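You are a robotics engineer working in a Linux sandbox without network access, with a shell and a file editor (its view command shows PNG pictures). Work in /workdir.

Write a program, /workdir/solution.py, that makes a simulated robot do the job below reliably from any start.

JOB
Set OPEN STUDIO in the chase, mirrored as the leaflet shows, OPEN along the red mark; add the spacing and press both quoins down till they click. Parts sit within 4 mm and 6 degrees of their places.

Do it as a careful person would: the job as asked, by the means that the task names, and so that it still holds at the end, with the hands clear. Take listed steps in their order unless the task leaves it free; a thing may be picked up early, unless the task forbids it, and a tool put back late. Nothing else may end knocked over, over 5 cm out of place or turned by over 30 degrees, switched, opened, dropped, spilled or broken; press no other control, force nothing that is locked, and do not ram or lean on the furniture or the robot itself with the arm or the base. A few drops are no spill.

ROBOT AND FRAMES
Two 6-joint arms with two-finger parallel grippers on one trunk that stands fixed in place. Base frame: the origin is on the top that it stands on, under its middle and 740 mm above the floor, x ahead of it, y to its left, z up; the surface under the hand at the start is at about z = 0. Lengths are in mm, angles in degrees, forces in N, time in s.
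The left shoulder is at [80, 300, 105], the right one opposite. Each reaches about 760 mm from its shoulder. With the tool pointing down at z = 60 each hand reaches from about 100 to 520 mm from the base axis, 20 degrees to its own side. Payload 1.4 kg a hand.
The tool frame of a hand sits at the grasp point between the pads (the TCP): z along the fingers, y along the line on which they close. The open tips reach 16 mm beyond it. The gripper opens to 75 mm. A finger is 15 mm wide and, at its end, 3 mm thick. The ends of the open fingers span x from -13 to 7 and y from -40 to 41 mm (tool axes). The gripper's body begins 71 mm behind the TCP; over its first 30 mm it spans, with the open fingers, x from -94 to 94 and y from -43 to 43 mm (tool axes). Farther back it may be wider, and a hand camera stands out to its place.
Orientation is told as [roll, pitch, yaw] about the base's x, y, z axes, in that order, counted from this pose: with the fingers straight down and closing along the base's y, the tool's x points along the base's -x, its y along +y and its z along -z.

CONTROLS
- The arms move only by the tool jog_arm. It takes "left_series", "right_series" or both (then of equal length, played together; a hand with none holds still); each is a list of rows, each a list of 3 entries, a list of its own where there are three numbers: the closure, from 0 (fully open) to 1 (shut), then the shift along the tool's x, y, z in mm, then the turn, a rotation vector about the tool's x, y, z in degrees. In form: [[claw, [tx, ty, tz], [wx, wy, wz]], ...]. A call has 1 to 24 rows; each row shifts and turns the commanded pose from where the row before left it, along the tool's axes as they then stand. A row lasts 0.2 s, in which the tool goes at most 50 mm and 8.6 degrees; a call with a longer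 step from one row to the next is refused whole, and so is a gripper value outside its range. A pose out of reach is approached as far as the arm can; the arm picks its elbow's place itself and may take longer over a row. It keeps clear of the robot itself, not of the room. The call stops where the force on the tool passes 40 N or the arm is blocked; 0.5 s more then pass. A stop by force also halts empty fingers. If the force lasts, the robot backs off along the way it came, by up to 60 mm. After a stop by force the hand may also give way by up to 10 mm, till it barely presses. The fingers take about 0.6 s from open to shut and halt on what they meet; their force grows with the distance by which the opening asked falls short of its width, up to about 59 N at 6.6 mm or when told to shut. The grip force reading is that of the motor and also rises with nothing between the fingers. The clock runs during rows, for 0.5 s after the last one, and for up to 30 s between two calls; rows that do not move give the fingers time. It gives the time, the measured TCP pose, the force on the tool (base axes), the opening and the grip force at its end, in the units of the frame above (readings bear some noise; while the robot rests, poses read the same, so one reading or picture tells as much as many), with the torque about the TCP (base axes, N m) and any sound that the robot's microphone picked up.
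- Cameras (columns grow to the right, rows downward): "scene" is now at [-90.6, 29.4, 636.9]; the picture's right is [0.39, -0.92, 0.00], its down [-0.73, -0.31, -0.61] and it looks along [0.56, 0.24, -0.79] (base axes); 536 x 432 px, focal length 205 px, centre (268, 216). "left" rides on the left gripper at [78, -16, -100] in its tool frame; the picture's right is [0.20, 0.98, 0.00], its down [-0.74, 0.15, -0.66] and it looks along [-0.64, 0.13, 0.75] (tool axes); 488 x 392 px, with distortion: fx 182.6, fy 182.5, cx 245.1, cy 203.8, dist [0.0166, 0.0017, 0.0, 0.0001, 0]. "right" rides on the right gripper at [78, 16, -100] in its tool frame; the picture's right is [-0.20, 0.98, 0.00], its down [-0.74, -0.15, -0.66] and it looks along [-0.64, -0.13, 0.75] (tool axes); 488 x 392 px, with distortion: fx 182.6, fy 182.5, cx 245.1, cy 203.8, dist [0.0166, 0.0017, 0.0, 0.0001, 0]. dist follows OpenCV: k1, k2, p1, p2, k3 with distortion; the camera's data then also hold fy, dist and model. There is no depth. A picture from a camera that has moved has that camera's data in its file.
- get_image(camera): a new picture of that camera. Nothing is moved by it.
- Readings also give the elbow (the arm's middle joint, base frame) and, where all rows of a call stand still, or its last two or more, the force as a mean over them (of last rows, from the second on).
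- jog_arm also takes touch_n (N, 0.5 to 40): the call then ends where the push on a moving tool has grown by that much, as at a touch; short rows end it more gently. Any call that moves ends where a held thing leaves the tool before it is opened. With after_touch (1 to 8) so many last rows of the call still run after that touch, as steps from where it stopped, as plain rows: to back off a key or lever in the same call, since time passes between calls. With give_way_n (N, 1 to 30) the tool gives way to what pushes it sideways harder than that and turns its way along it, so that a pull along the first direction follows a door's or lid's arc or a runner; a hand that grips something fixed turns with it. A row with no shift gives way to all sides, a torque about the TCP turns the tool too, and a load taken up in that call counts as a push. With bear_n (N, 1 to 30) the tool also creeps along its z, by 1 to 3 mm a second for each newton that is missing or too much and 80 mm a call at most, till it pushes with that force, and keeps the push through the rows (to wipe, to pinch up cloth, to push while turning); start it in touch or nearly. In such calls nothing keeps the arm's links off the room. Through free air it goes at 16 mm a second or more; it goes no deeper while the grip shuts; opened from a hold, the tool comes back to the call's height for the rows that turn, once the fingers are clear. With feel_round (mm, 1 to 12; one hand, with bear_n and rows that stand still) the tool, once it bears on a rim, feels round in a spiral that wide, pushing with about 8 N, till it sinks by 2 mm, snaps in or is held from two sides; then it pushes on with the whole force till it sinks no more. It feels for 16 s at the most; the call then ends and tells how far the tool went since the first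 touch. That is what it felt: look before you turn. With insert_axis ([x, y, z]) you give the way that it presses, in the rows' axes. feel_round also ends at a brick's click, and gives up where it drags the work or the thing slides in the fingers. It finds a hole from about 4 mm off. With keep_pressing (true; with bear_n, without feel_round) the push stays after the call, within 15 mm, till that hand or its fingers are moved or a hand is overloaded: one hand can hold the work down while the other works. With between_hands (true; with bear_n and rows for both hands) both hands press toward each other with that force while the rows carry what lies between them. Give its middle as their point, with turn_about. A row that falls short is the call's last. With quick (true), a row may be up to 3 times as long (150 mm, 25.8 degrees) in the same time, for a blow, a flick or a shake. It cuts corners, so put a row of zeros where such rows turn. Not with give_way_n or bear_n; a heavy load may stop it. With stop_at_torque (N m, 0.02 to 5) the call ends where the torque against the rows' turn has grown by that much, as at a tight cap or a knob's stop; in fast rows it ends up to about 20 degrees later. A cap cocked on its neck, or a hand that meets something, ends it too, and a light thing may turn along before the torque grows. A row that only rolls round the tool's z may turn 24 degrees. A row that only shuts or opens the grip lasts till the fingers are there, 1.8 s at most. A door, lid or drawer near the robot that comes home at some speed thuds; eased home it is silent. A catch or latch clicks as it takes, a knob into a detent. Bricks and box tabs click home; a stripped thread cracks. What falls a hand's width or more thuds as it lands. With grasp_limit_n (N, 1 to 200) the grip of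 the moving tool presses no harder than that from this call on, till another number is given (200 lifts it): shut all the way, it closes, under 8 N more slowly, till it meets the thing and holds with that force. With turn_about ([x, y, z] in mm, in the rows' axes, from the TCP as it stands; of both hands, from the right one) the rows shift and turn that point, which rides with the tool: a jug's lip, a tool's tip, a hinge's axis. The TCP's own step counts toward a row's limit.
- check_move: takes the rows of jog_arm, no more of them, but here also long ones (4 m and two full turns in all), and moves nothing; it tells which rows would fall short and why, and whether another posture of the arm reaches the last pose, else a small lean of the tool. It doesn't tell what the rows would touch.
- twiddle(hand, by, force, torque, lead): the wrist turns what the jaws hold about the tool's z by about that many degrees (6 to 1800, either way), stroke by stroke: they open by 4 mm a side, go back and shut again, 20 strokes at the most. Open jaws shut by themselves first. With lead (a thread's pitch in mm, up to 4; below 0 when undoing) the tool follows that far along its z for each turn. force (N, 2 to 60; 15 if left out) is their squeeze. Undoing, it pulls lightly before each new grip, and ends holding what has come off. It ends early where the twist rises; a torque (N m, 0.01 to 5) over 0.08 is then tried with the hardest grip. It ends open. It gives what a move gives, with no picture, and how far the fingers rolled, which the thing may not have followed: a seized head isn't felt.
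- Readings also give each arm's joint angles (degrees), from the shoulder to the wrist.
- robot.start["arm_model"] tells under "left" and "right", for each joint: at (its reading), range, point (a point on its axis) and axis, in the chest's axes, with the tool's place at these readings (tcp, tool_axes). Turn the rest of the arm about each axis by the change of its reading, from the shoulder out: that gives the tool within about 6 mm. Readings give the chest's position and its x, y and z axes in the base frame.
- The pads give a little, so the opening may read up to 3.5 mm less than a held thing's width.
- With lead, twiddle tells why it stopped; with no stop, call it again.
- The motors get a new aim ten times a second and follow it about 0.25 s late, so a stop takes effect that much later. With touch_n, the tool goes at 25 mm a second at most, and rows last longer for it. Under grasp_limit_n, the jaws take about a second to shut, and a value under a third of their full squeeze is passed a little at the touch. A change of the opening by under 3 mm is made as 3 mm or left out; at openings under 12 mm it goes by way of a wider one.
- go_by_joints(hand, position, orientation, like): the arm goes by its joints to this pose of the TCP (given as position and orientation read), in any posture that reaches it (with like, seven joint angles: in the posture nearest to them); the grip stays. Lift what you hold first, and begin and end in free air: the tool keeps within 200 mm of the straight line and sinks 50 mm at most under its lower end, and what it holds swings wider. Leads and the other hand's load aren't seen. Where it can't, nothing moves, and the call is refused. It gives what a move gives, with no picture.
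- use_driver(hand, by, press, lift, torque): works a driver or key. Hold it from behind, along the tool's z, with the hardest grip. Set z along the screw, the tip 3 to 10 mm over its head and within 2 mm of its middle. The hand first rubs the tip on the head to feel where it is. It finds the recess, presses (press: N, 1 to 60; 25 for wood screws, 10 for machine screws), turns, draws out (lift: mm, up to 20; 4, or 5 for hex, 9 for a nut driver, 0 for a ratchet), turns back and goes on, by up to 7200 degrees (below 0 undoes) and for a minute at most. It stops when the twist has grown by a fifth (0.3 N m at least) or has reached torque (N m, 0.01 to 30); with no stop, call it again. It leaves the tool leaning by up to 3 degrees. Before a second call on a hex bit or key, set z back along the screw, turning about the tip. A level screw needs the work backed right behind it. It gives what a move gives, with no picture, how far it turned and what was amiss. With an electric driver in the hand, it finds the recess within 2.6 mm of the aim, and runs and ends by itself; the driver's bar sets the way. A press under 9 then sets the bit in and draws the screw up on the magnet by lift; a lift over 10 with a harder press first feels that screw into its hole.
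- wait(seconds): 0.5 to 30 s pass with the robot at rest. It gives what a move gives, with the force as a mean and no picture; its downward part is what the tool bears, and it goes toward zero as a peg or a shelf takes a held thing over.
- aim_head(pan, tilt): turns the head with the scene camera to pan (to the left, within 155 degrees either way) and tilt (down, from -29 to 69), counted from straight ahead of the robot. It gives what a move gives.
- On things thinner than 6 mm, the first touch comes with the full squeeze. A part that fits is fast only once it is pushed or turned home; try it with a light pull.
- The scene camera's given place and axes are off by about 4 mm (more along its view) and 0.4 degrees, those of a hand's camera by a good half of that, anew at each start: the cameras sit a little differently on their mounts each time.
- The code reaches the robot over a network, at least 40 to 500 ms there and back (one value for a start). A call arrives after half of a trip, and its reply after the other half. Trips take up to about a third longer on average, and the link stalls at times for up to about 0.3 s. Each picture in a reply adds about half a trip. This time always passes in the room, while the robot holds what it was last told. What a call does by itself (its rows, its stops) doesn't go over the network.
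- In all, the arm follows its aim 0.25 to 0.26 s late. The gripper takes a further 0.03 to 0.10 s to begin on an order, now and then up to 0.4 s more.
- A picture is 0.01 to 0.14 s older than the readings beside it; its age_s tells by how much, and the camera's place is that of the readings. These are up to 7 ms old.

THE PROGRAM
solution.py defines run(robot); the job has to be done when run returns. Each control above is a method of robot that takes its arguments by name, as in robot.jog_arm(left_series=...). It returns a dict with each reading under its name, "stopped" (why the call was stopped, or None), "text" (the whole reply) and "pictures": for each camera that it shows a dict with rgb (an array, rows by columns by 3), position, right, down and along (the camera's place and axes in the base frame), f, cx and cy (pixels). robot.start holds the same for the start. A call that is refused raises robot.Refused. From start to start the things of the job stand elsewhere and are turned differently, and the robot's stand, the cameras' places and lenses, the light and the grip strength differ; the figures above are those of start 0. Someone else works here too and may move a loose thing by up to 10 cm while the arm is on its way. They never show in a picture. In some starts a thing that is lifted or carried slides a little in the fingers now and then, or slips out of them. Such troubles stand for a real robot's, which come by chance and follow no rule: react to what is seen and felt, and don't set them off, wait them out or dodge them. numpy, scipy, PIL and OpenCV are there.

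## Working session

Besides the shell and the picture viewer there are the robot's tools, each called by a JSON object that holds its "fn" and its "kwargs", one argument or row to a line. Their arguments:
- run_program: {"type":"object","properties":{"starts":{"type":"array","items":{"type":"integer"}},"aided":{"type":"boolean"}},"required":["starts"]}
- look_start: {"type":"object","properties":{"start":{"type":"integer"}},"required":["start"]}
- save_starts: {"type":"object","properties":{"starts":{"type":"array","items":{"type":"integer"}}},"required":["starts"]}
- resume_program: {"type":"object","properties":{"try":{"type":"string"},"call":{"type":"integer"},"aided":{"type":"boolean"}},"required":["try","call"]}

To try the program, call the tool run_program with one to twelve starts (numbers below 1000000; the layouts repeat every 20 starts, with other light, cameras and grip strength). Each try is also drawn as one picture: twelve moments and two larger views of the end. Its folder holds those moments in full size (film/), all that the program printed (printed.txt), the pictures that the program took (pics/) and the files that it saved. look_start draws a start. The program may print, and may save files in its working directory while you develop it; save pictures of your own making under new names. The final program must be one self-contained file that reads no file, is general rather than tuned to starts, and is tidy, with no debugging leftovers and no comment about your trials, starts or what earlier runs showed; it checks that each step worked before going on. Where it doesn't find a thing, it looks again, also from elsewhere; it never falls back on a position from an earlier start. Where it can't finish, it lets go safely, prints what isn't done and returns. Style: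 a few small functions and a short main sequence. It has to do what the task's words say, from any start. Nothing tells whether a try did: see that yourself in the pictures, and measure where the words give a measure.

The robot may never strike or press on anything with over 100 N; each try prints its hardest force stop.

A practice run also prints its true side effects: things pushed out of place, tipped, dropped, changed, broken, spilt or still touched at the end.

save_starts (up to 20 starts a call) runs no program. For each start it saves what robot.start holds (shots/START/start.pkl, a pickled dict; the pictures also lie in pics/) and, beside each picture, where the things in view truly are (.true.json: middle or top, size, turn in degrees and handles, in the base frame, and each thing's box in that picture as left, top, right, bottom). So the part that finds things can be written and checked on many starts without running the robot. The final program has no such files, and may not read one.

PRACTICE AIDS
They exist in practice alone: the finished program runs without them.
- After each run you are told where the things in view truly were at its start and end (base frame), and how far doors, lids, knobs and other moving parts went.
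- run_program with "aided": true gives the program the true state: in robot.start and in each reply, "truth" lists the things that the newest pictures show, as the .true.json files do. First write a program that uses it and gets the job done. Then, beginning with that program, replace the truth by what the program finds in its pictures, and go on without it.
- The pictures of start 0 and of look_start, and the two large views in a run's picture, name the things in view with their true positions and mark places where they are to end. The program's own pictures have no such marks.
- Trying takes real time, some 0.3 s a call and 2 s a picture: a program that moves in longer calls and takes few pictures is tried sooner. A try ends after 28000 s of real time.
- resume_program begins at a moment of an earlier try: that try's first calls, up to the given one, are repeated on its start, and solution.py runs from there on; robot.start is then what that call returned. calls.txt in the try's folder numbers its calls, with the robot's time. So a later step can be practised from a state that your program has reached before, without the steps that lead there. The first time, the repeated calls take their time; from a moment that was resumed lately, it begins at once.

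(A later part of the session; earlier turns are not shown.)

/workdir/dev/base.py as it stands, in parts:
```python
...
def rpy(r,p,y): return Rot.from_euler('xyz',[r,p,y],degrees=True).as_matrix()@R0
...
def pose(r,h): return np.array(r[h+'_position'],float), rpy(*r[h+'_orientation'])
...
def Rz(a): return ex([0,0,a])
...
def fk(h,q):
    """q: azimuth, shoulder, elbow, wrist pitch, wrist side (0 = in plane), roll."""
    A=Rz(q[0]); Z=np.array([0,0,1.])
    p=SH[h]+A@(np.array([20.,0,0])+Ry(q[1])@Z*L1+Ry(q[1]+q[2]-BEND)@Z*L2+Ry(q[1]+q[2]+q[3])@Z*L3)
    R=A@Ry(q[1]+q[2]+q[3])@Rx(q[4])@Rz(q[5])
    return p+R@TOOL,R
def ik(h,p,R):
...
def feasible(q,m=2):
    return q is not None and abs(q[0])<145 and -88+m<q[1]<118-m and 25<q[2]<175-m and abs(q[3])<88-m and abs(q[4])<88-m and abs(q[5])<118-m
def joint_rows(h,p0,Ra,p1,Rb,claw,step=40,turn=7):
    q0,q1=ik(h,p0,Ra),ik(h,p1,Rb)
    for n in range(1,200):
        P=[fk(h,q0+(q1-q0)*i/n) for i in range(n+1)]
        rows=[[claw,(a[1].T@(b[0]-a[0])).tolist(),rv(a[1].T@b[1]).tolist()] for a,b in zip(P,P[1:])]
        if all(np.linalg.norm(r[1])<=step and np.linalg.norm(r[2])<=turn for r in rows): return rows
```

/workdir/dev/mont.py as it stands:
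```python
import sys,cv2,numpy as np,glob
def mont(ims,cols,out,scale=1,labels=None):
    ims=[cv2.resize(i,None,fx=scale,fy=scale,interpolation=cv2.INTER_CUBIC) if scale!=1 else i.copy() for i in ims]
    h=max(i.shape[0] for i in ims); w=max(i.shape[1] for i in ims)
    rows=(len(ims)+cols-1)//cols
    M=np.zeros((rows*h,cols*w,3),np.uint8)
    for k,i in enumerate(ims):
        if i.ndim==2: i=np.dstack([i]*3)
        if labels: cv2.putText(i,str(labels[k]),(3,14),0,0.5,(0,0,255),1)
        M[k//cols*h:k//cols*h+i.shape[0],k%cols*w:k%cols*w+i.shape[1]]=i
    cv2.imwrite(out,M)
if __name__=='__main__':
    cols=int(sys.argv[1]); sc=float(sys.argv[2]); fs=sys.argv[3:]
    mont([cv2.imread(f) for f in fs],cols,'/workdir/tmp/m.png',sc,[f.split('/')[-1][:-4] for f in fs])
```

View /workdir/tmp/m.png

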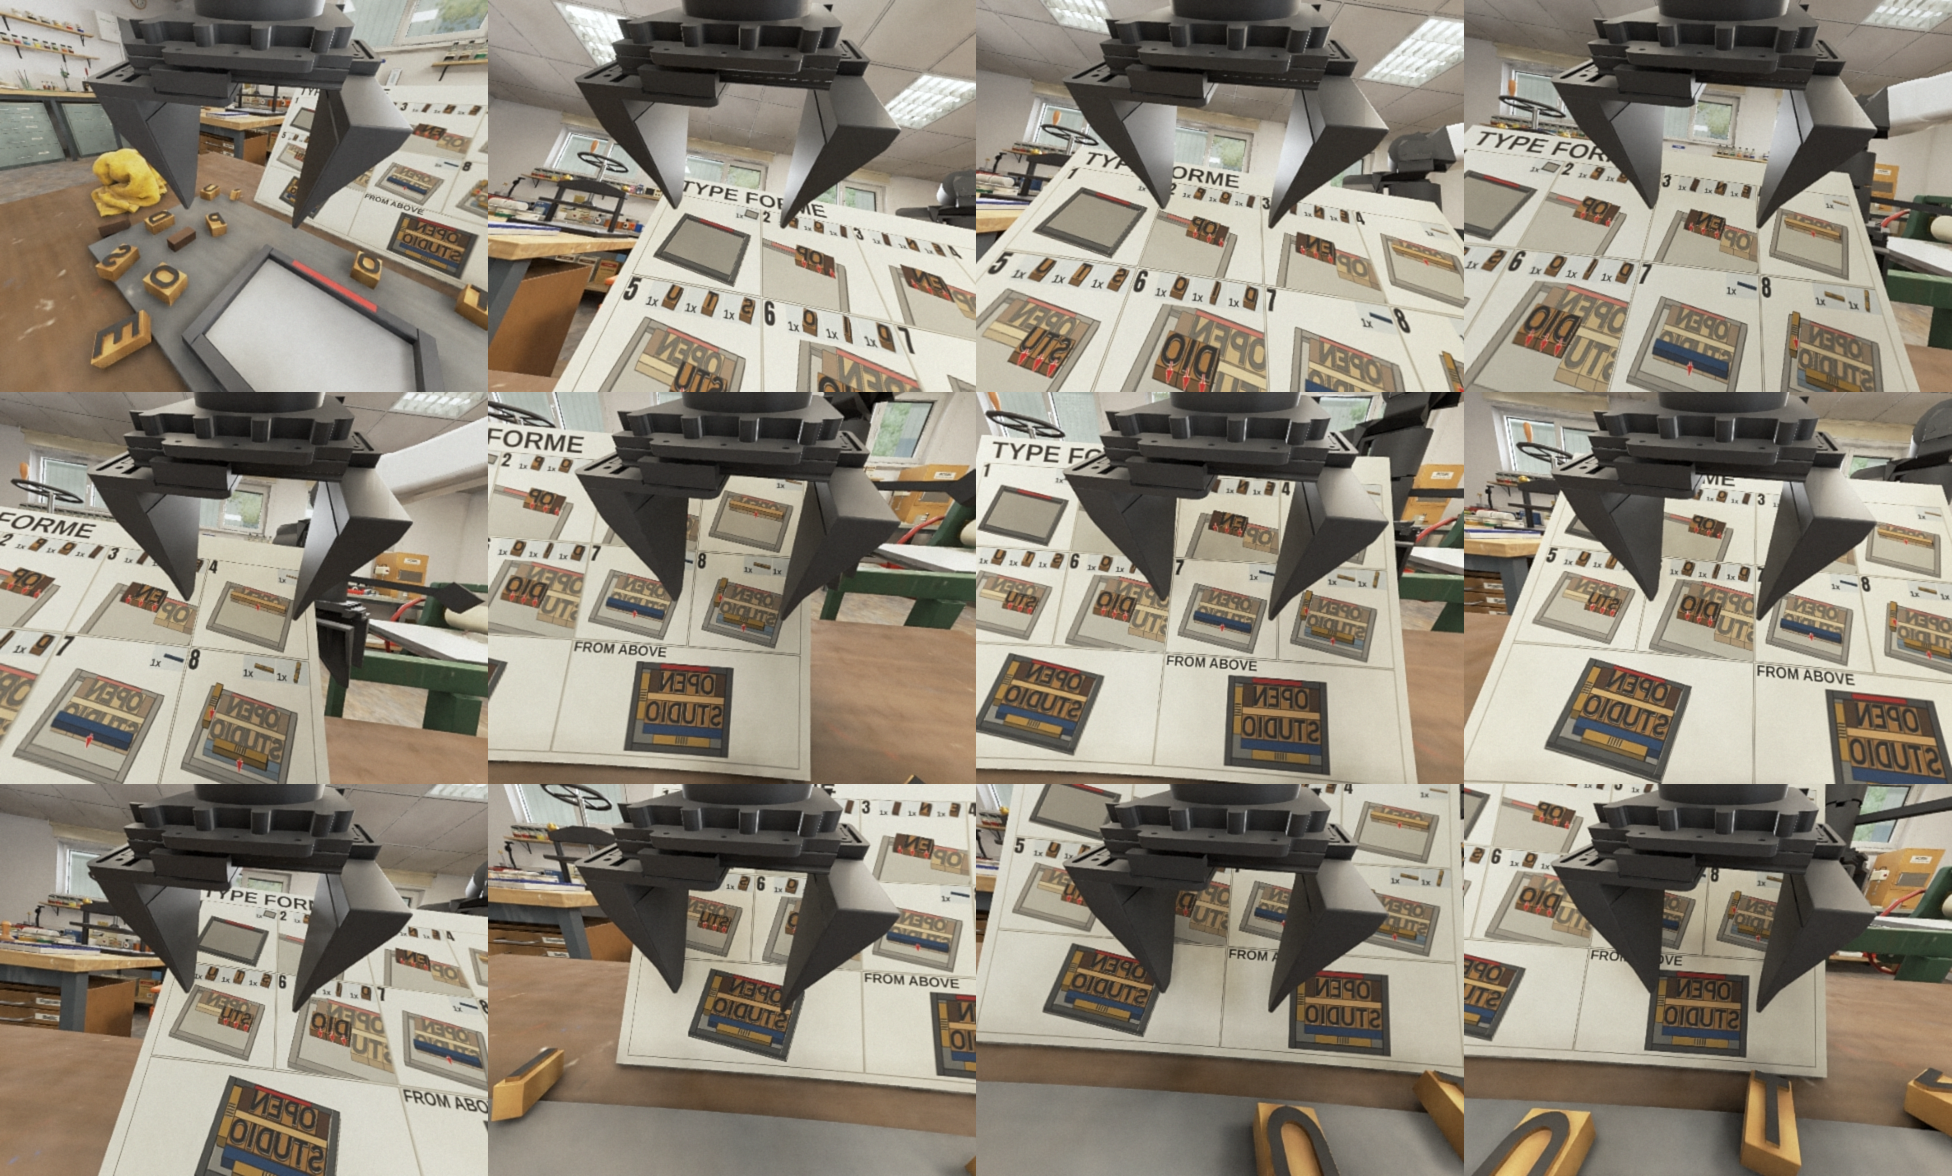

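View /workdir/tmp/m2.png

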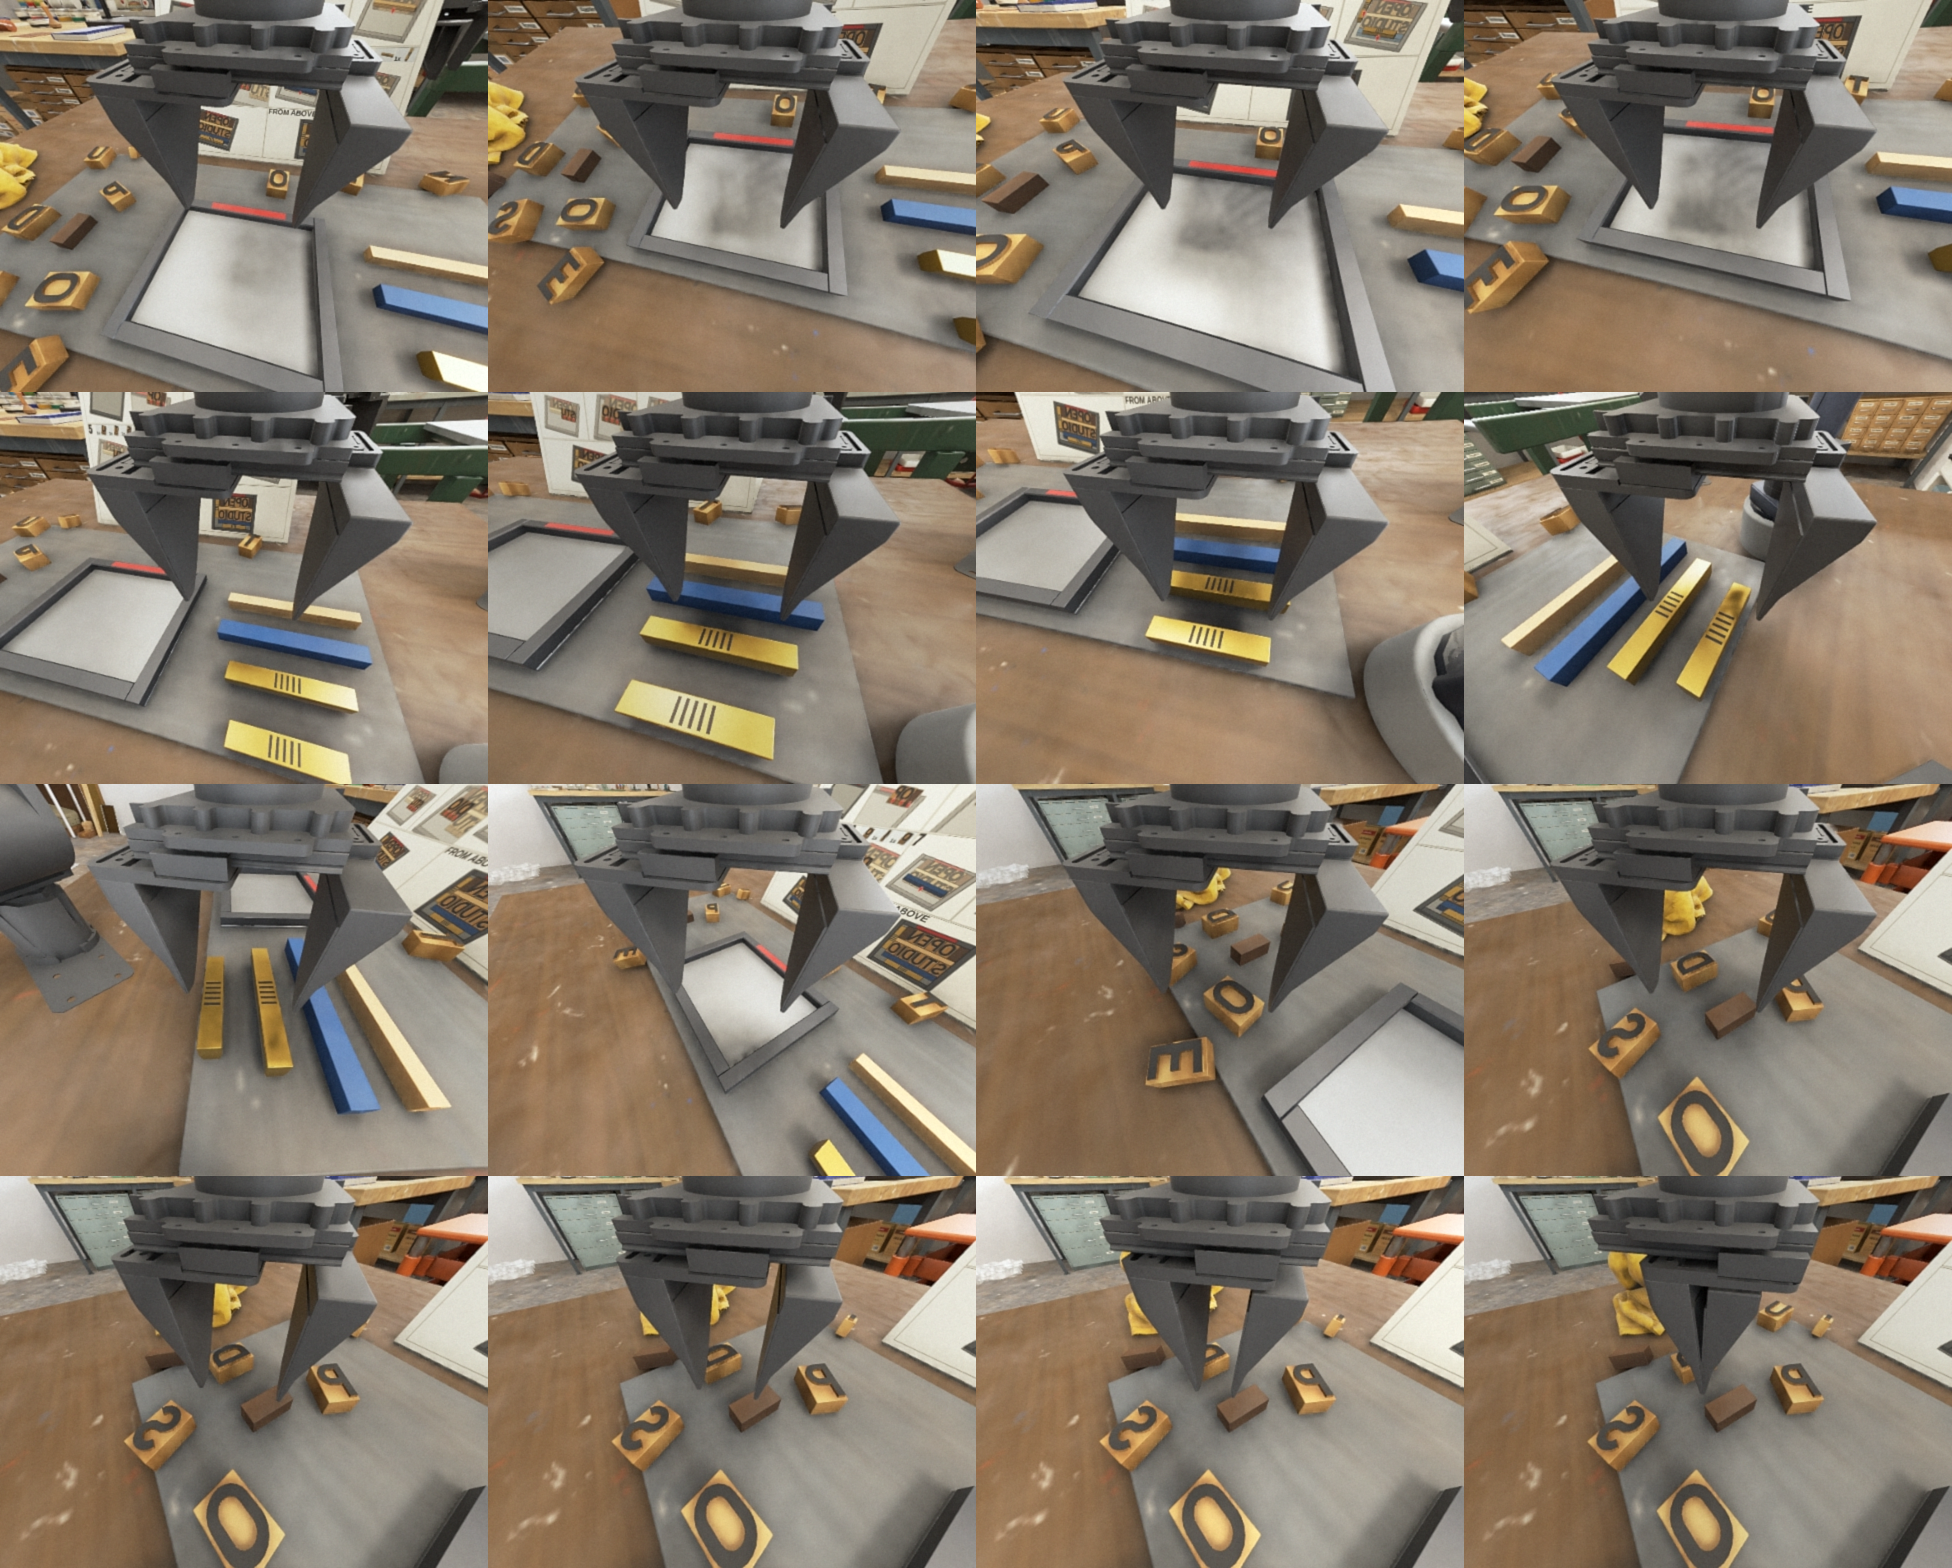

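```bash
cd /workdir; cat > dev/cam.py <<'EOF'
import numpy as np, cv2, pickle
def project(c,P):
    P=np.asarray(P,float)-np.array(c['position'])
    z=P@np.array(c['along']); x=P@np.array(c['right'])/z; y=P@np.array(c['down'])/z
    d=c.get('dist',[0]*5); r2=x*x+y*y; k=1+d[0]*r2+d[1]*r2*r2
    return np.stack([c['cx']+c['f']*x*k,c['cy']+c.get('fy',c['f'])*y*k],-1),z
def warp(c,o,a,b,w,h,s):
    u,v=np.meshgrid(np.arange(int(w*s))/s,np.arange(int(h*s))/s)
    uv,z=project(c,np.array(o)+u[...,None]*np.array(a)+v[...,None]*np.array(b))
    uv[z<1]=-10
    return cv2.remap(c['rgb'][:,:,::-1],uv[...,0].astype('f'),uv[...,1].astype('f'),cv2.INTER_CUBIC)
EOF
python3 - <<'EOF'
import sys; sys.path.insert(0,'dev')
from mont import *; from cam import *
log=pickle.load(open('runs/005_start12/log.pkl','rb'))
C=[r['pictures']['left'] for r in log if r.get('pictures')]
up=np.array([.707*.407,-.707*.407,.914]); al=np.array([-.707,-.707,0]); o=np.array([630,207,0.])
ims=[warp(C[i],o+up*310-al*20,al,-up,460,330,2) for i in (3,4,5,6,7,8)]
mont(ims,2,'tmp/m.png')
ims=[cv2.resize(C[i]['rgb'][::-1,::-1,::-1][y:y+130,x:x+130],None,fx=7,fy=7,interpolation=cv2.INTER_LANCZOS4) for i,x,y in ((6,125,250),(7,240,262))]
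mont(ims,2,'tmp/m2.png')
EOF
```

```text
(no output)
```

View /workdir/tmp/m.png

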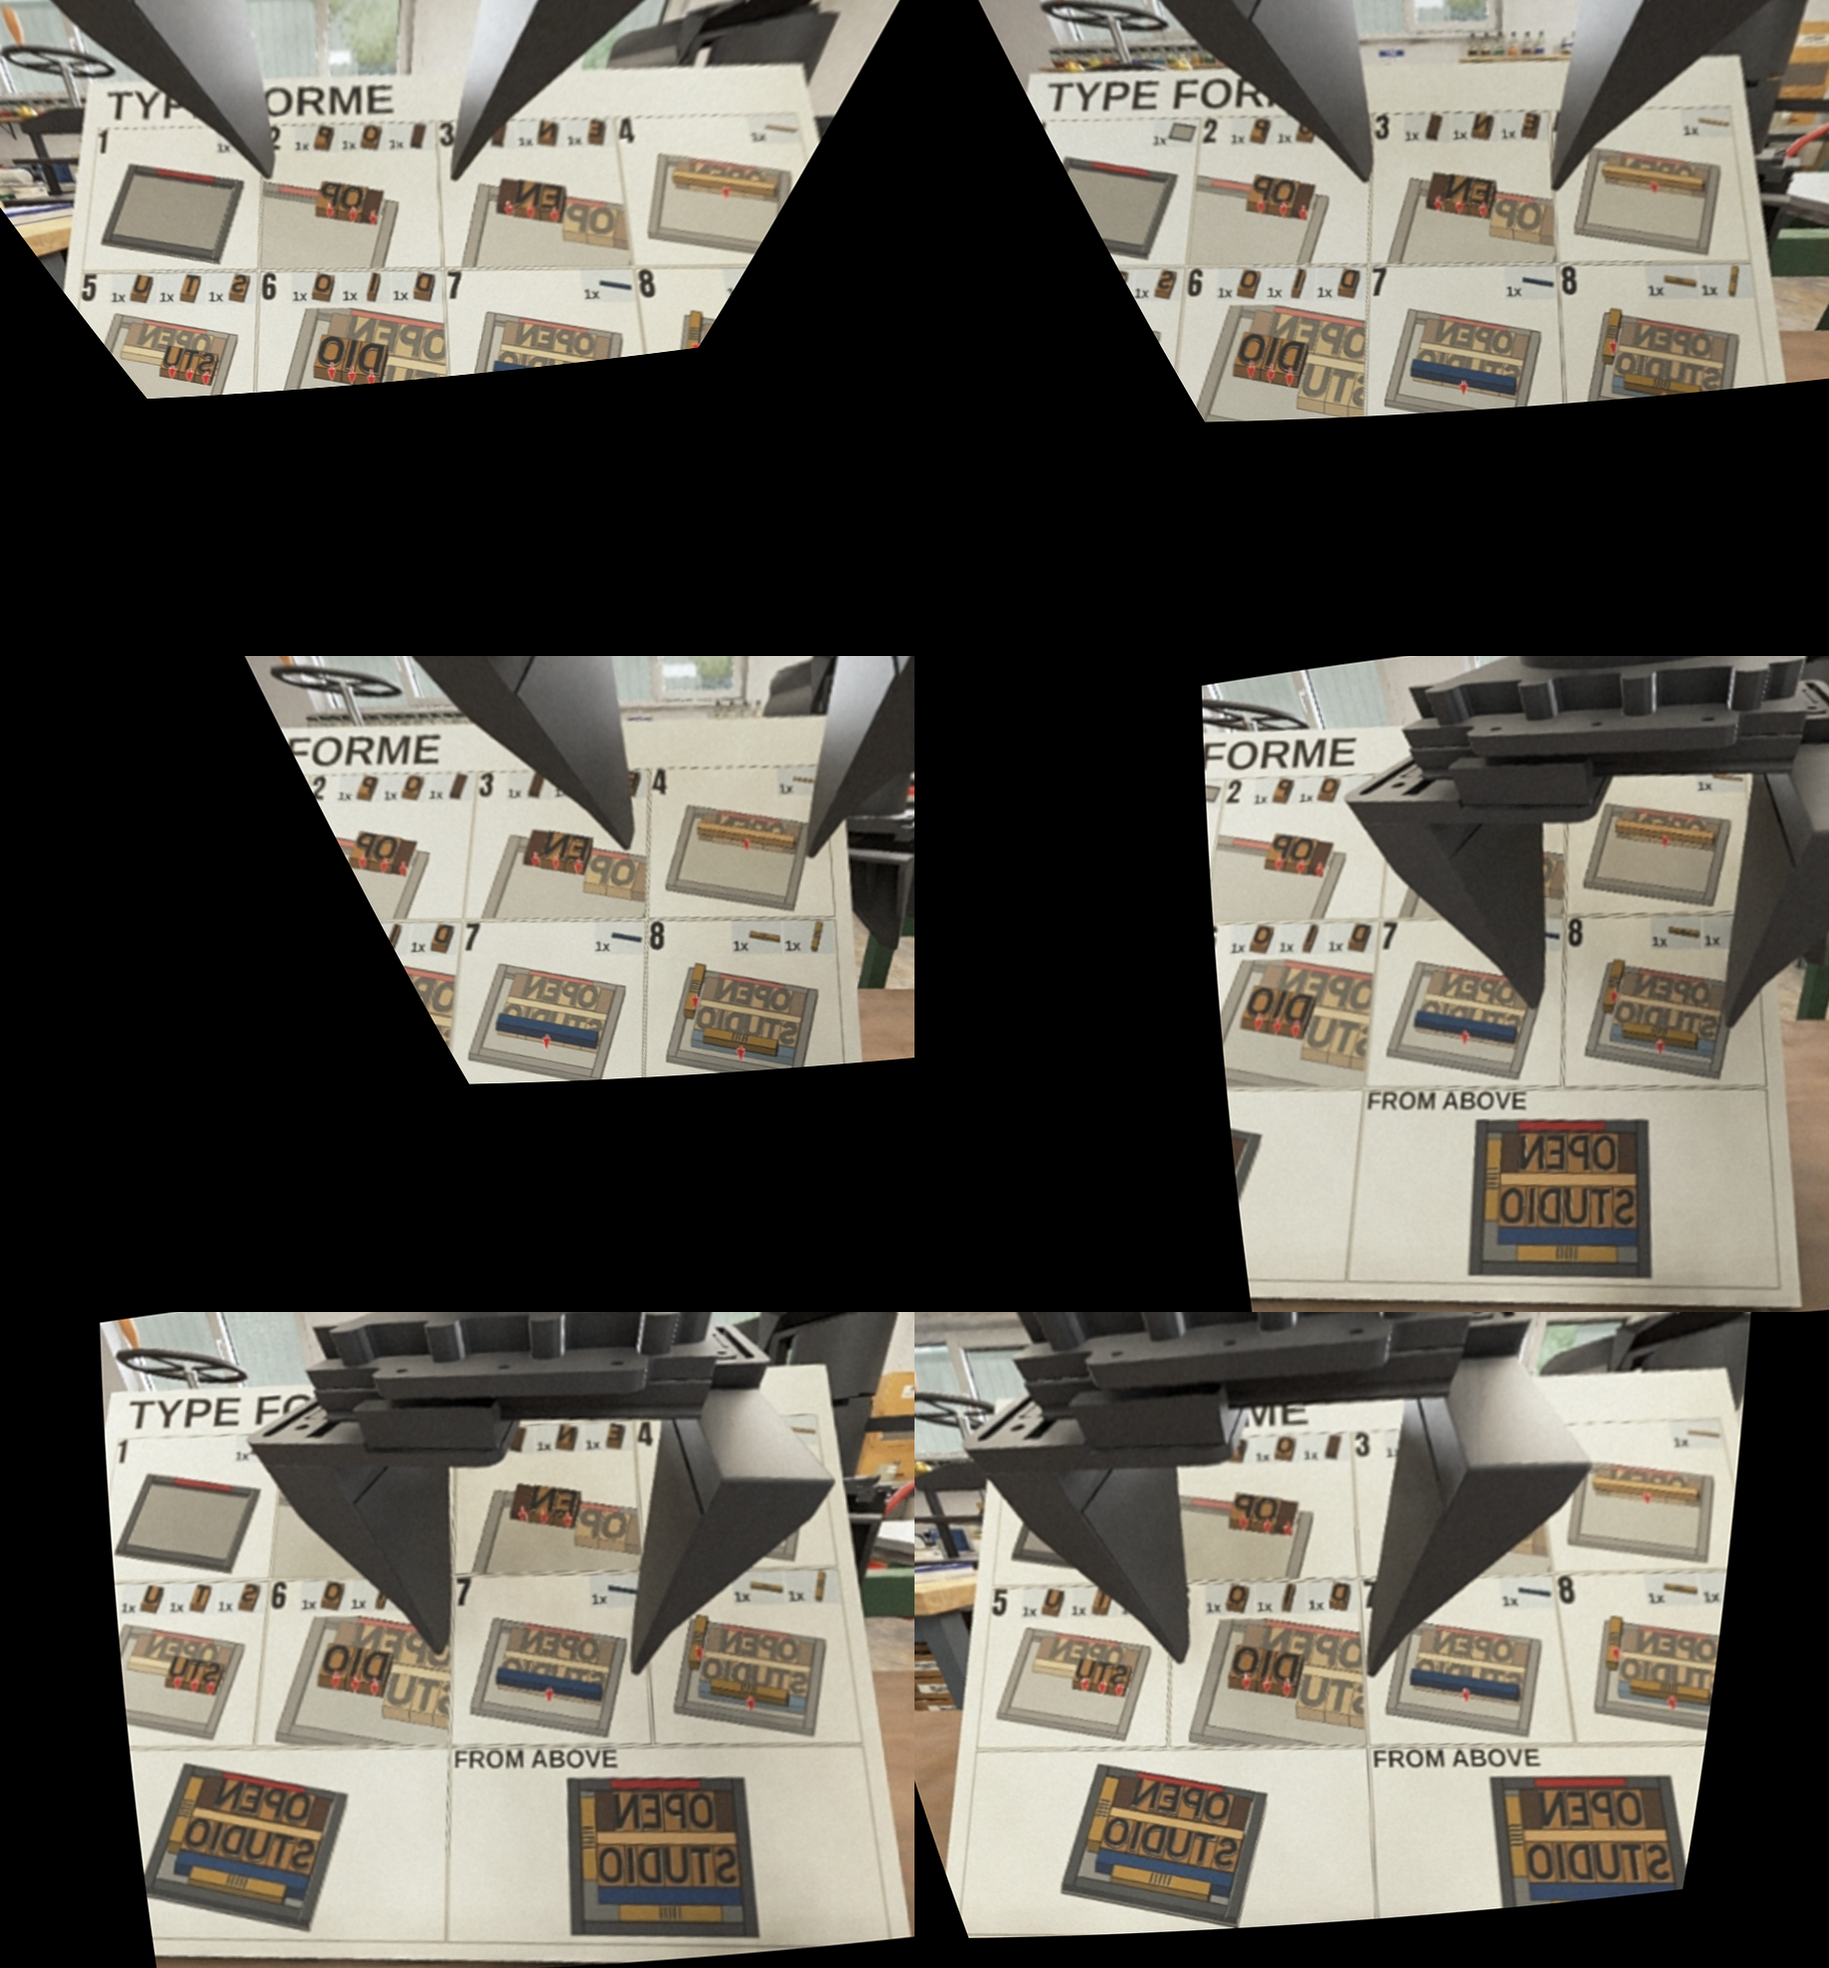

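View /workdir/tmp/m2.png

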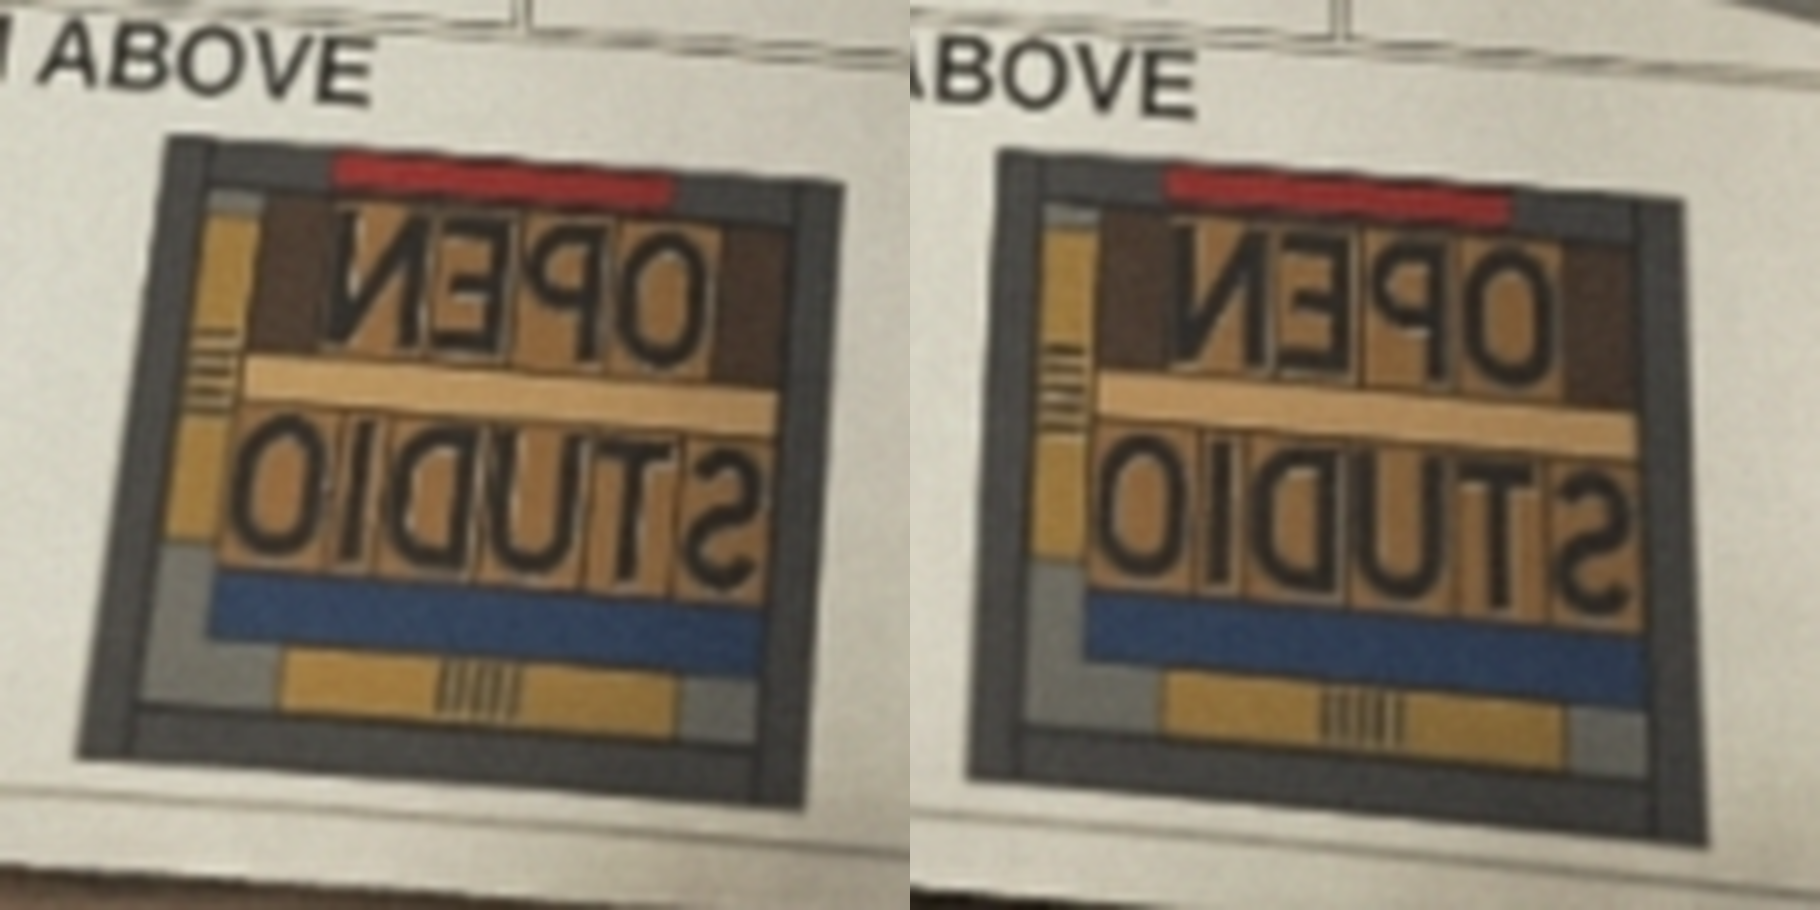

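```bash
cd /workdir; python3 - <<'EOF'
import sys; sys.path.insert(0,'dev')
from mont import *; from cam import *
log=pickle.load(open('runs/005_start12/log.pkl','rb'))
C=[r['pictures']['left'] for r in log if r.get('pictures')]
S=5
out=[]
for i,x,y,q in ((6,125,250,[(165,133),(846,184),(805,810),(76,758)]),(7,240,262,[(998-910,146),(1685-910,198),(1709-910,849),(966-910,778)])):
    c=C[i]; im=c['rgb'][:,:,::-1]
    q=np.array(q,float); q=(q+.5)/7-.5+[x,y]; q=np.array([487,391])-q
    K=np.array([[c['f'],0,c['cx']],[0,c['fy'],c['cy']],[0,0,1]]); D=np.array(c['dist'])
    n=cv2.undistortPoints(q[:,None],K,D)[:,0]
    H=cv2.getPerspectiveTransform(np.float32([[-99,80],[99,80],[99,-80],[-99,-80]]),n.astype('f'))
    u,v=np.meshgrid(np.arange(-110*S,110*S)/S,-np.arange(-90*S,90*S)/S)
    p=np.stack([u,v,np.ones_like(u)],-1)@H.T; p=p[...,:2]/p[...,2:]
    r2=(p**2).sum(-1,keepdims=True); p=p*(1+D[0]*r2+D[1]*r2*r2)*[c['f'],c['fy']]+[c['cx'],c['cy']]
    out.append(cv2.remap(im,p[...,0].astype('f'),p[...,1].astype('f'),cv2.INTER_CUBIC))
m=((out[0].astype(float)+out[1])/2)
g=np.clip(m*1.6,0,255).astype(np.uint8)
for t in range(-100,101,10):
    cv2.line(g,((t+110)*S,0),((t+110)*S,15),(0,0,255)); cv2.putText(g,str(t),((t+110)*S-10,30),0,.4,(0,0,255))
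    cv2.line(g,(0,(90-t)*S),(15,(90-t)*S),(0,0,255)); cv2.putText(g,str(t),(15,(90-t)*S+4),0,.4,(0,0,255))
cv2.imwrite('tmp/m.png',g)
G=m.sum(2)
from scipy.signal import find_peaks
def prof(a,off,sign):
    d=np.gradient(a); 
    pk,_=find_peaks(np.abs(d),height=1.5,distance=5); print([(round(sign*(p/S-off),1),int(d[p])) for p in pk])
for v in (62,30,17,-28,-42,-58): print('v',v); prof(G[(90-v)*S-5:(90-v)*S+5].mean(0),110,1)
for u in (-77,-60,30,75): print('u',u); prof(G[:,(110+u)*S-10:(110+u)*S+10].mean(1),90,-1)
EOF
```

```text
v 62
[(np.float64(-104.0), 1), (np.float64(-102.6), -1), (np.float64(-99.0), -26), (np.float64(-95.2), 3), (np.float64(-87.6), -3), (np.float64(-84.4), 9), (np.float64(-68.6), -8), (np.float64(-47.8), 2), (np.float64(-45.2), -2), (np.float64(-40.6), 10), (np.float64(-27.6), -7), (np.float64(-19.6), 3), (np.float64(-16.0), -4), (np.float64(3.4), 8), (np.float64(5.6), -6), (np.float64(8.2), 7), (np.float64(12.8), -4), (np.float64(14.6), -6), (np.float64(16.4), -5), (np.float64(18.2), -1), (np.float64(28.8), 1), (np.float64(30.8), 5), (np.float64(33.6), -2), (np.float64(36.0), 6), (np.float64(40.8), -3), (np.float64(42.6), -5), (np.float64(44.6), -5), (np.float64(46.4), -2), (np.float64(50.6), 1), (np.float64(52.8), 5), (np.float64(54.6), 5), (np.float64(56.8), 3), (np.float64(58.8), 2), (np.float64(63.6), -9), (np.float64(82.4), -2), (np.float64(85.6), 4), (np.float64(94.4), -2), (np.float64(97.8), 22), (np.float64(99.2), 21), (np.float64(101.4), 4), (np.float64(103.0), -2)]
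v 30
[(np.float64(-103.4), 1), (np.float64(-99.6), -25), (np.float64(-95.0), 3), (np.float64(-87.6), -3), (np.float64(-84.2), 10), (np.float64(-82.6), 7), (np.float64(-71.8), 3), (np.float64(-69.2), -15), (np.float64(-65.0), 2), (np.float64(-50.2), -2), (np.float64(-45.2), -2), (np.float64(-41.8), -1), (np.float64(-38.4), 12), (np.float64(-35.0), -1), (np.float64(-29.8), 1), (np.float64(-26.2), -11), (np.float64(-24.8), -9), (np.float64(-20.0), 12), (np.float64(-17.2), -11), (np.float64(-14.6), -4), (np.float64(3.2), 10), (np.float64(6.4), -6), (np.float64(8.2), 8), (np.float64(25.4), -11), (np.float64(30.6), 7), (np.float64(35.4), 4), (np.float64(39.6), -5), (np.float64(41.6), -4), (np.float64(56.2), 5), (np.float64(57.6), 7), (np.float64(59.6), 4), (np.float64(63.0), -8), (np.float64(67.0), 1), (np.float64(82.0), -1), (np.float64(86.4), 4), (np.float64(98.8), 22)]
v 17
[(np.float64(-103.2), 2), (np.float64(-101.6), -11), (np.float64(-99.8), -25), (np.float64(-94.8), 2), (np.float64(-87.6), -4), (np.float64(-84.0), 6), (np.float64(-80.6), -1), (np.float64(-71.8), 5), (np.float64(-69.4), -5), (np.float64(-67.0), 17), (np.float64(-64.8), -1), (np.float64(81.0), -5), (np.float64(82.8), -13), (np.float64(86.0), 2), (np.float64(87.4), 2), (np.float64(95.2), -3), (np.float64(98.6), 25), (np.float64(103.6), -1)]
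v -28
[(np.float64(-102.8), -2), (np.float64(-100.6), -18), (np.float64(-99.2), -23), (np.float64(-95.8), 2), (np.float64(-88.4), -3), (np.float64(-85.2), 5), (np.float64(-83.6), 6), (np.float64(-81.6), 2), (np.float64(-70.8), -3), (np.float64(-67.2), 4), (np.float64(-62.2), -2), (np.float64(-61.2), -1), (np.float64(-60.2), -3), (np.float64(-58.2), -3), (np.float64(-56.4), -2), (np.float64(-50.4), 2), (np.float64(-48.4), 4), (np.float64(-46.6), 4), (np.float64(-44.6), 2), (np.float64(-40.6), -5), (np.float64(-37.8), 2), (np.float64(-35.0), -4), (np.float64(-29.2), 6), (np.float64(-26.2), -7), (np.float64(-23.4), 5), (np.float64(-21.6), 2), (np.float64(-19.6), -1), (np.float64(-17.4), -3), (np.float64(-15.4), -5), (np.float64(-14.0), -3), (np.float64(-11.6), -1), (np.float64(0.0), 7), (np.float64(2.6), -5), (np.float64(4.8), 7), (np.float64(8.4), -1), (np.float64(10.0), -3), (np.float64(11.2), -3), (np.float64(13.2), -3), (np.float64(14.2), -3), (np.float64(23.4), 5), (np.float64(24.4), 4), (np.float64(30.8), -6), (np.float64(31.8), -5), (np.float64(34.6), 7), (np.float64(40.6), -4), (np.float64(41.6), -6), (np.float64(45.4), 4), (np.float64(47.2), 6), (np.float64(50.6), -2), (np.float64(56.0), -5), (np.float64(59.6), 5), (np.float64(62.6), -2), (np.float64(64.6), -3), (np.float64(66.2), -3), (np.float64(68.6), -2), (np.float64(69.8), -2), (np.float64(74.2), 4), (np.float64(75.8), 4), (np.float64(78.4), 1), (np.float64(83.2), -8), (np.float64(86.2), 3), (np.float64(95.0), -2), (np.float64(98.2), 24), (np.float64(101.8), 1), (np.float64(103.2), -1)]
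v -42
[(np.float64(-102.2), -7), (np.float64(-100.4), -21), (np.float64(-98.6), -21), (np.float64(-96.6), -6), (np.float64(-95.2), 2), (np.float64(-88.2), -3), (np.float64(-84.8), 7), (np.float64(-83.2), 7), (np.float64(-81.2), 2), (np.float64(-71.4), -3), (np.float64(-69.2), -6), (np.float64(83.0), -1), (np.float64(86.6), 2), (np.float64(94.4), -1), (np.float64(99.0), 22), (np.float64(102.4), -3)]
v -58
[(np.float64(-104.6), 1), (np.float64(-101.4), -13), (np.float64(-99.6), -24), (np.float64(-94.6), 2), (np.float64(-87.6), -2), (np.float64(-84.2), 8), (np.float64(-49.4), -3), (np.float64(-45.2), 5), (np.float64(-4.4), -7), (np.float64(-1.2), 7), (np.float64(0.8), -7), (np.float64(3.2), 3), (np.float64(6.4), -5), (np.float64(8.4), 7), (np.float64(10.6), -6), (np.float64(14.0), 8), (np.float64(16.0), -8), (np.float64(19.0), 6), (np.float64(20.0), 5), (np.float64(22.0), -1), (np.float64(60.6), -6), (np.float64(63.0), 3), (np.float64(64.8), 2), (np.float64(83.2), -7), (np.float64(87.2), 3), (np.float64(95.2), -1), (np.float64(98.8), 23), (np.float64(103.4), -2)]
u -77
[(np.float64(83.8), 2), (np.float64(82.2), -6), (np.float64(80.2), -27), (np.float64(76.6), -1), (np.float64(75.6), 3), (np.float64(68.6), -4), (np.float64(65.4), 9), (np.float64(60.8), -4), (np.float64(57.8), 5), (np.float64(32.8), 2), (np.float64(29.0), -13), (np.float64(25.6), 11), (np.float64(23.4), -15), (np.float64(21.2), 12), (np.float64(18.2), -12), (np.float64(16.0), 16), (np.float64(13.8), -12), (np.float64(10.8), 12), (np.float64(8.6), -11), (np.float64(5.6), 14), (np.float64(3.2), -4), (np.float64(-24.6), -6), (np.float64(-27.6), 5), (np.float64(-65.8), -10), (np.float64(-68.6), 5), (np.float64(-76.6), -1), (np.float64(-77.8), -3), (np.float64(-80.6), 30), (np.float64(-87.2), -10)]
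u -60
[(np.float64(79.8), -25), (np.float64(76.4), 1), (np.float64(74.6), 1), (np.float64(67.8), -4), (np.float64(65.0), 2), (np.float64(26.4), -2), (np.float64(22.0), 17), (np.float64(18.8), -1), (np.float64(11.2), -14), (np.float64(8.2), 6), (np.float64(5.8), -10), (np.float64(4.0), -6), (np.float64(-0.2), 4), (np.float64(-1.8), 6), (np.float64(-3.0), 4), (np.float64(-4.8), 1), (np.float64(-18.8), -5), (np.float64(-20.4), -5), (np.float64(-27.4), 9), (np.float64(-31.4), -11), (np.float64(-33.6), 2), (np.float64(-46.6), -1), (np.float64(-50.2), 11), (np.float64(-52.4), -1), (np.float64(-65.6), -10), (np.float64(-68.8), 3), (np.float64(-77.0), -3), (np.float64(-80.8), 27), (np.float64(-87.2), -10)]
u 30
[(np.float64(83.6), 2), (np.float64(80.2), -26), (np.float64(77.0), 3), (np.float64(75.6), 2), (np.float64(70.2), -5), (np.float64(66.2), 7), (np.float64(63.8), -5), (np.float64(31.0), -1), (np.float64(27.2), 10), (np.float64(24.6), -6), (np.float64(22.2), 14), (np.float64(18.8), -1), (np.float64(14.0), 2), (np.float64(11.6), -15), (np.float64(9.0), -5), (np.float64(6.0), 3), (np.float64(-19.4), 1), (np.float64(-21.0), 2), (np.float64(-22.2), 2), (np.float64(-31.2), -9), (np.float64(-33.8), 2), (np.float64(-46.6), -1), (np.float64(-47.8), -2), (np.float64(-50.4), 12), (np.float64(-52.2), 3), (np.float64(-53.6), -1), (np.float64(-65.6), -11), (np.float64(-68.4), 4), (np.float64(-77.0), -2), (np.float64(-80.2), 28), (np.float64(-84.2), -2), (np.float64(-86.6), -10)]
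u 75
[(np.float64(84.6), 1), (np.float64(83.0), 2), (np.float64(80.0), -28), (np.float64(78.0), -7), (np.float64(76.6), 4), (np.float64(68.2), -3), (np.float64(65.0), 1), (np.float64(26.4), -2), (np.float64(23.0), 17), (np.float64(20.2), -2), (np.float64(13.8), 2), (np.float64(11.6), -17), (np.float64(9.6), 3), (np.float64(5.6), -6), (np.float64(1.8), 5), (np.float64(-5.6), -4), (np.float64(-6.6), -5), (np.float64(-12.2), 10), (np.float64(-18.6), -4), (np.float64(-19.8), -6), (np.float64(-21.6), -6), (np.float64(-25.2), 2), (np.float64(-27.4), 12), (np.float64(-31.4), -10), (np.float64(-34.8), 1), (np.float64(-50.4), 7), (np.float64(-65.2), -9), (np.float64(-67.8), 2), (np.float64(-68.8), 3), (np.float64(-76.6), -3), (np.float64(-77.8), 2), (np.float64(-80.6), 23), (np.float64(-83.8), -1), (np.float64(-87.0), -13)]
```

View /workdir/tmp/m.png

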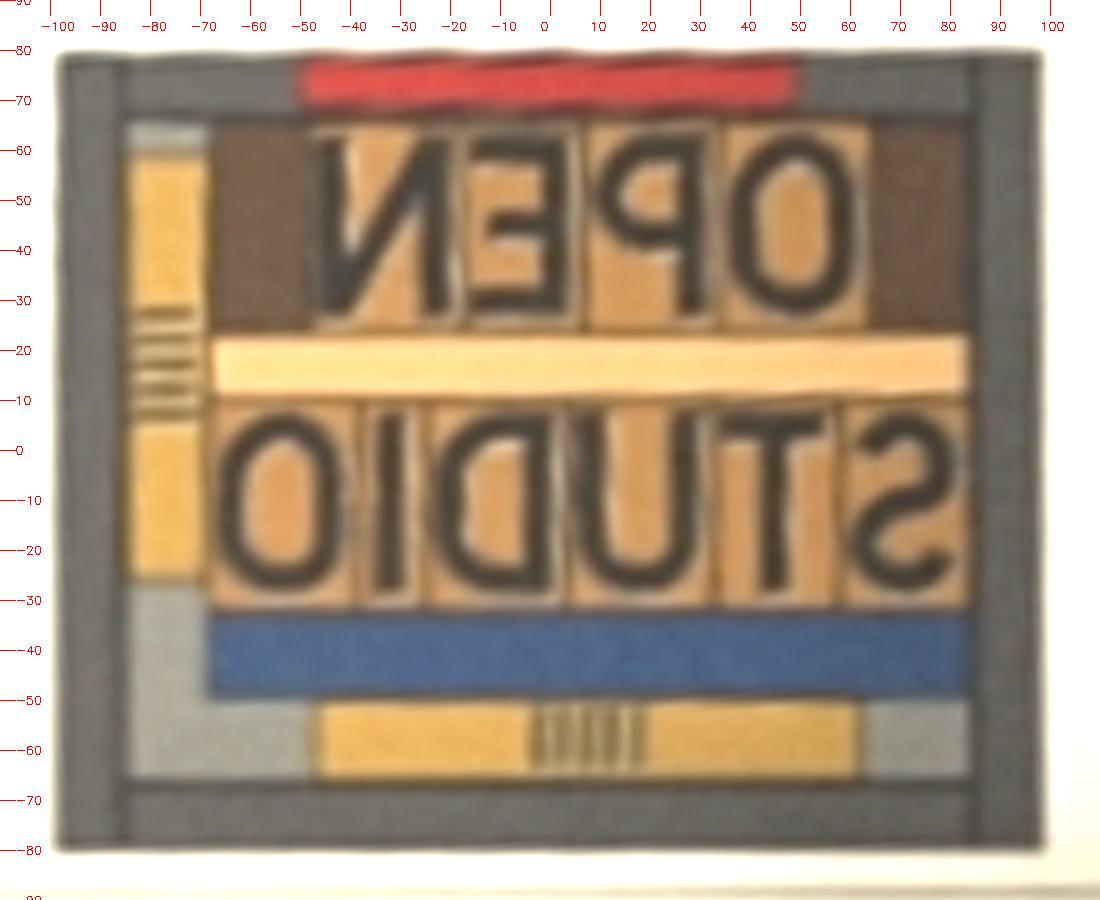

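```bash
cd /workdir; cat > dev/e2.py <<'EOF'
def clear_of_leaflet(p,R):
    pts=np.array([[0,45,16],[0,-45,16],[-95,60,-71],[-95,-60,-71],[95,45,-90],[95,-45,-90],[-100,0,-240]])@R.T+p
    s=(pts[:,:2]-[630,207])@np.array([.707,-.707])-.42*pts[:,2]
    return s.max()<-25 and pts[:,2].min()>52
def run(robot):
    r=robot.start; log=[r]; truth={}
    rng=np.random.default_rng(int(abs(r['pictures']['scene']['f'])*10))
    cmd=list(pose(r,'left'))
    def go(p,R,claw=0,pic=True):
        p=np.array(p,float)
        q1=ik('left',p,R); q0=ik('left',*cmd)
        if not feasible(q1,3): return False
        if not all(clear_of_leaflet(*fk('left',q0+(q1-q0)*t)) for t in np.linspace(.1,1,10)): return False
        rows=joint_rows('left',cmd[0],cmd[1],p,R,claw,45,8)+[[claw,[0,0,0],[0,0,0]]]*2
        for i in range(0,len(rows),24):
            r=robot.jog_arm(left_series=rows[i:i+24])
            assert not [k for k in r if 'reach' in k], r['text']
        cmd[:]=[p,R]
        if pic:
            g=robot.get_image(camera='left'); g.update({k:v for k,v in r.items() if k not in g}); g['cmd']=(p,R); log.append(g)
        return True
    def polar(az,rad,z,pitch=0,yaw=0):
        a=np.radians(az); return np.array([60+rad*np.cos(a),300+rad*np.sin(a),z]),Rz(az)@rpy(0,pitch,0)@Rz(-yaw)
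    try:
        go(*polar(60,300,130),pic=False)
        g=robot.get_image(camera='scene'); log.append(g)
        for v in [(55,260,140),(25,240,150),(-15,230,150),(-50,230,150),(-75,250,140),(-72,400,110),(-50,400,120),(-25,400,120),(0,400,120),(25,400,120),(25,500,110,-15),(10,520,110,-20),(-5,520,110,-20)]:
            print(v,go(*polar(*v)))
        ch=[t for t in robot.start['truth'] if 'chase' in t['name']][0]['centre']
        n=0
        for k in range(500):
            R=rpy(rng.uniform(-12,12),rng.uniform(-12,12),rng.uniform(-130,90))
            p=np.array([ch[0],ch[1],0])+[rng.uniform(-50,50),rng.uniform(-50,50),rng.uniform(72,120)]-R[:,0]*[1,1,0]*20
            if go(p,R,claw=rng.choice([0,.45,.65,.9])): n+=1
            if n==9: break
        T=[t for g in log for t in g['truth'] if (t['tilt']>0 or 'quoin' in t['name'] or 'blank' in t['name']) and 'leaflet' not in t['name']]
        T=list({(t['name'],round(t['centre'][0]/20),round(t['centre'][1]/20)):t for t in T}.values()); rng.shuffle(T)
        for t in T[:6]:
            for k in range(100):
                az=np.degrees(np.arctan2(t['centre'][1]-300,t['centre'][0]-60))
                R=Rz(az)@rpy(0,-rng.uniform(0,k*.5),0)@Rz(rng.uniform(-90,90))
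                p=np.array(t['centre'])-R@np.array([30,0,60])
                if go(p,R,claw=rng.choice([0,.3])): break
    finally:
        pickle.dump(log,open('log.pkl','wb'))
EOF
cat dev/base.py dev/e2.py > solution.py
```

```text
(no output)
```

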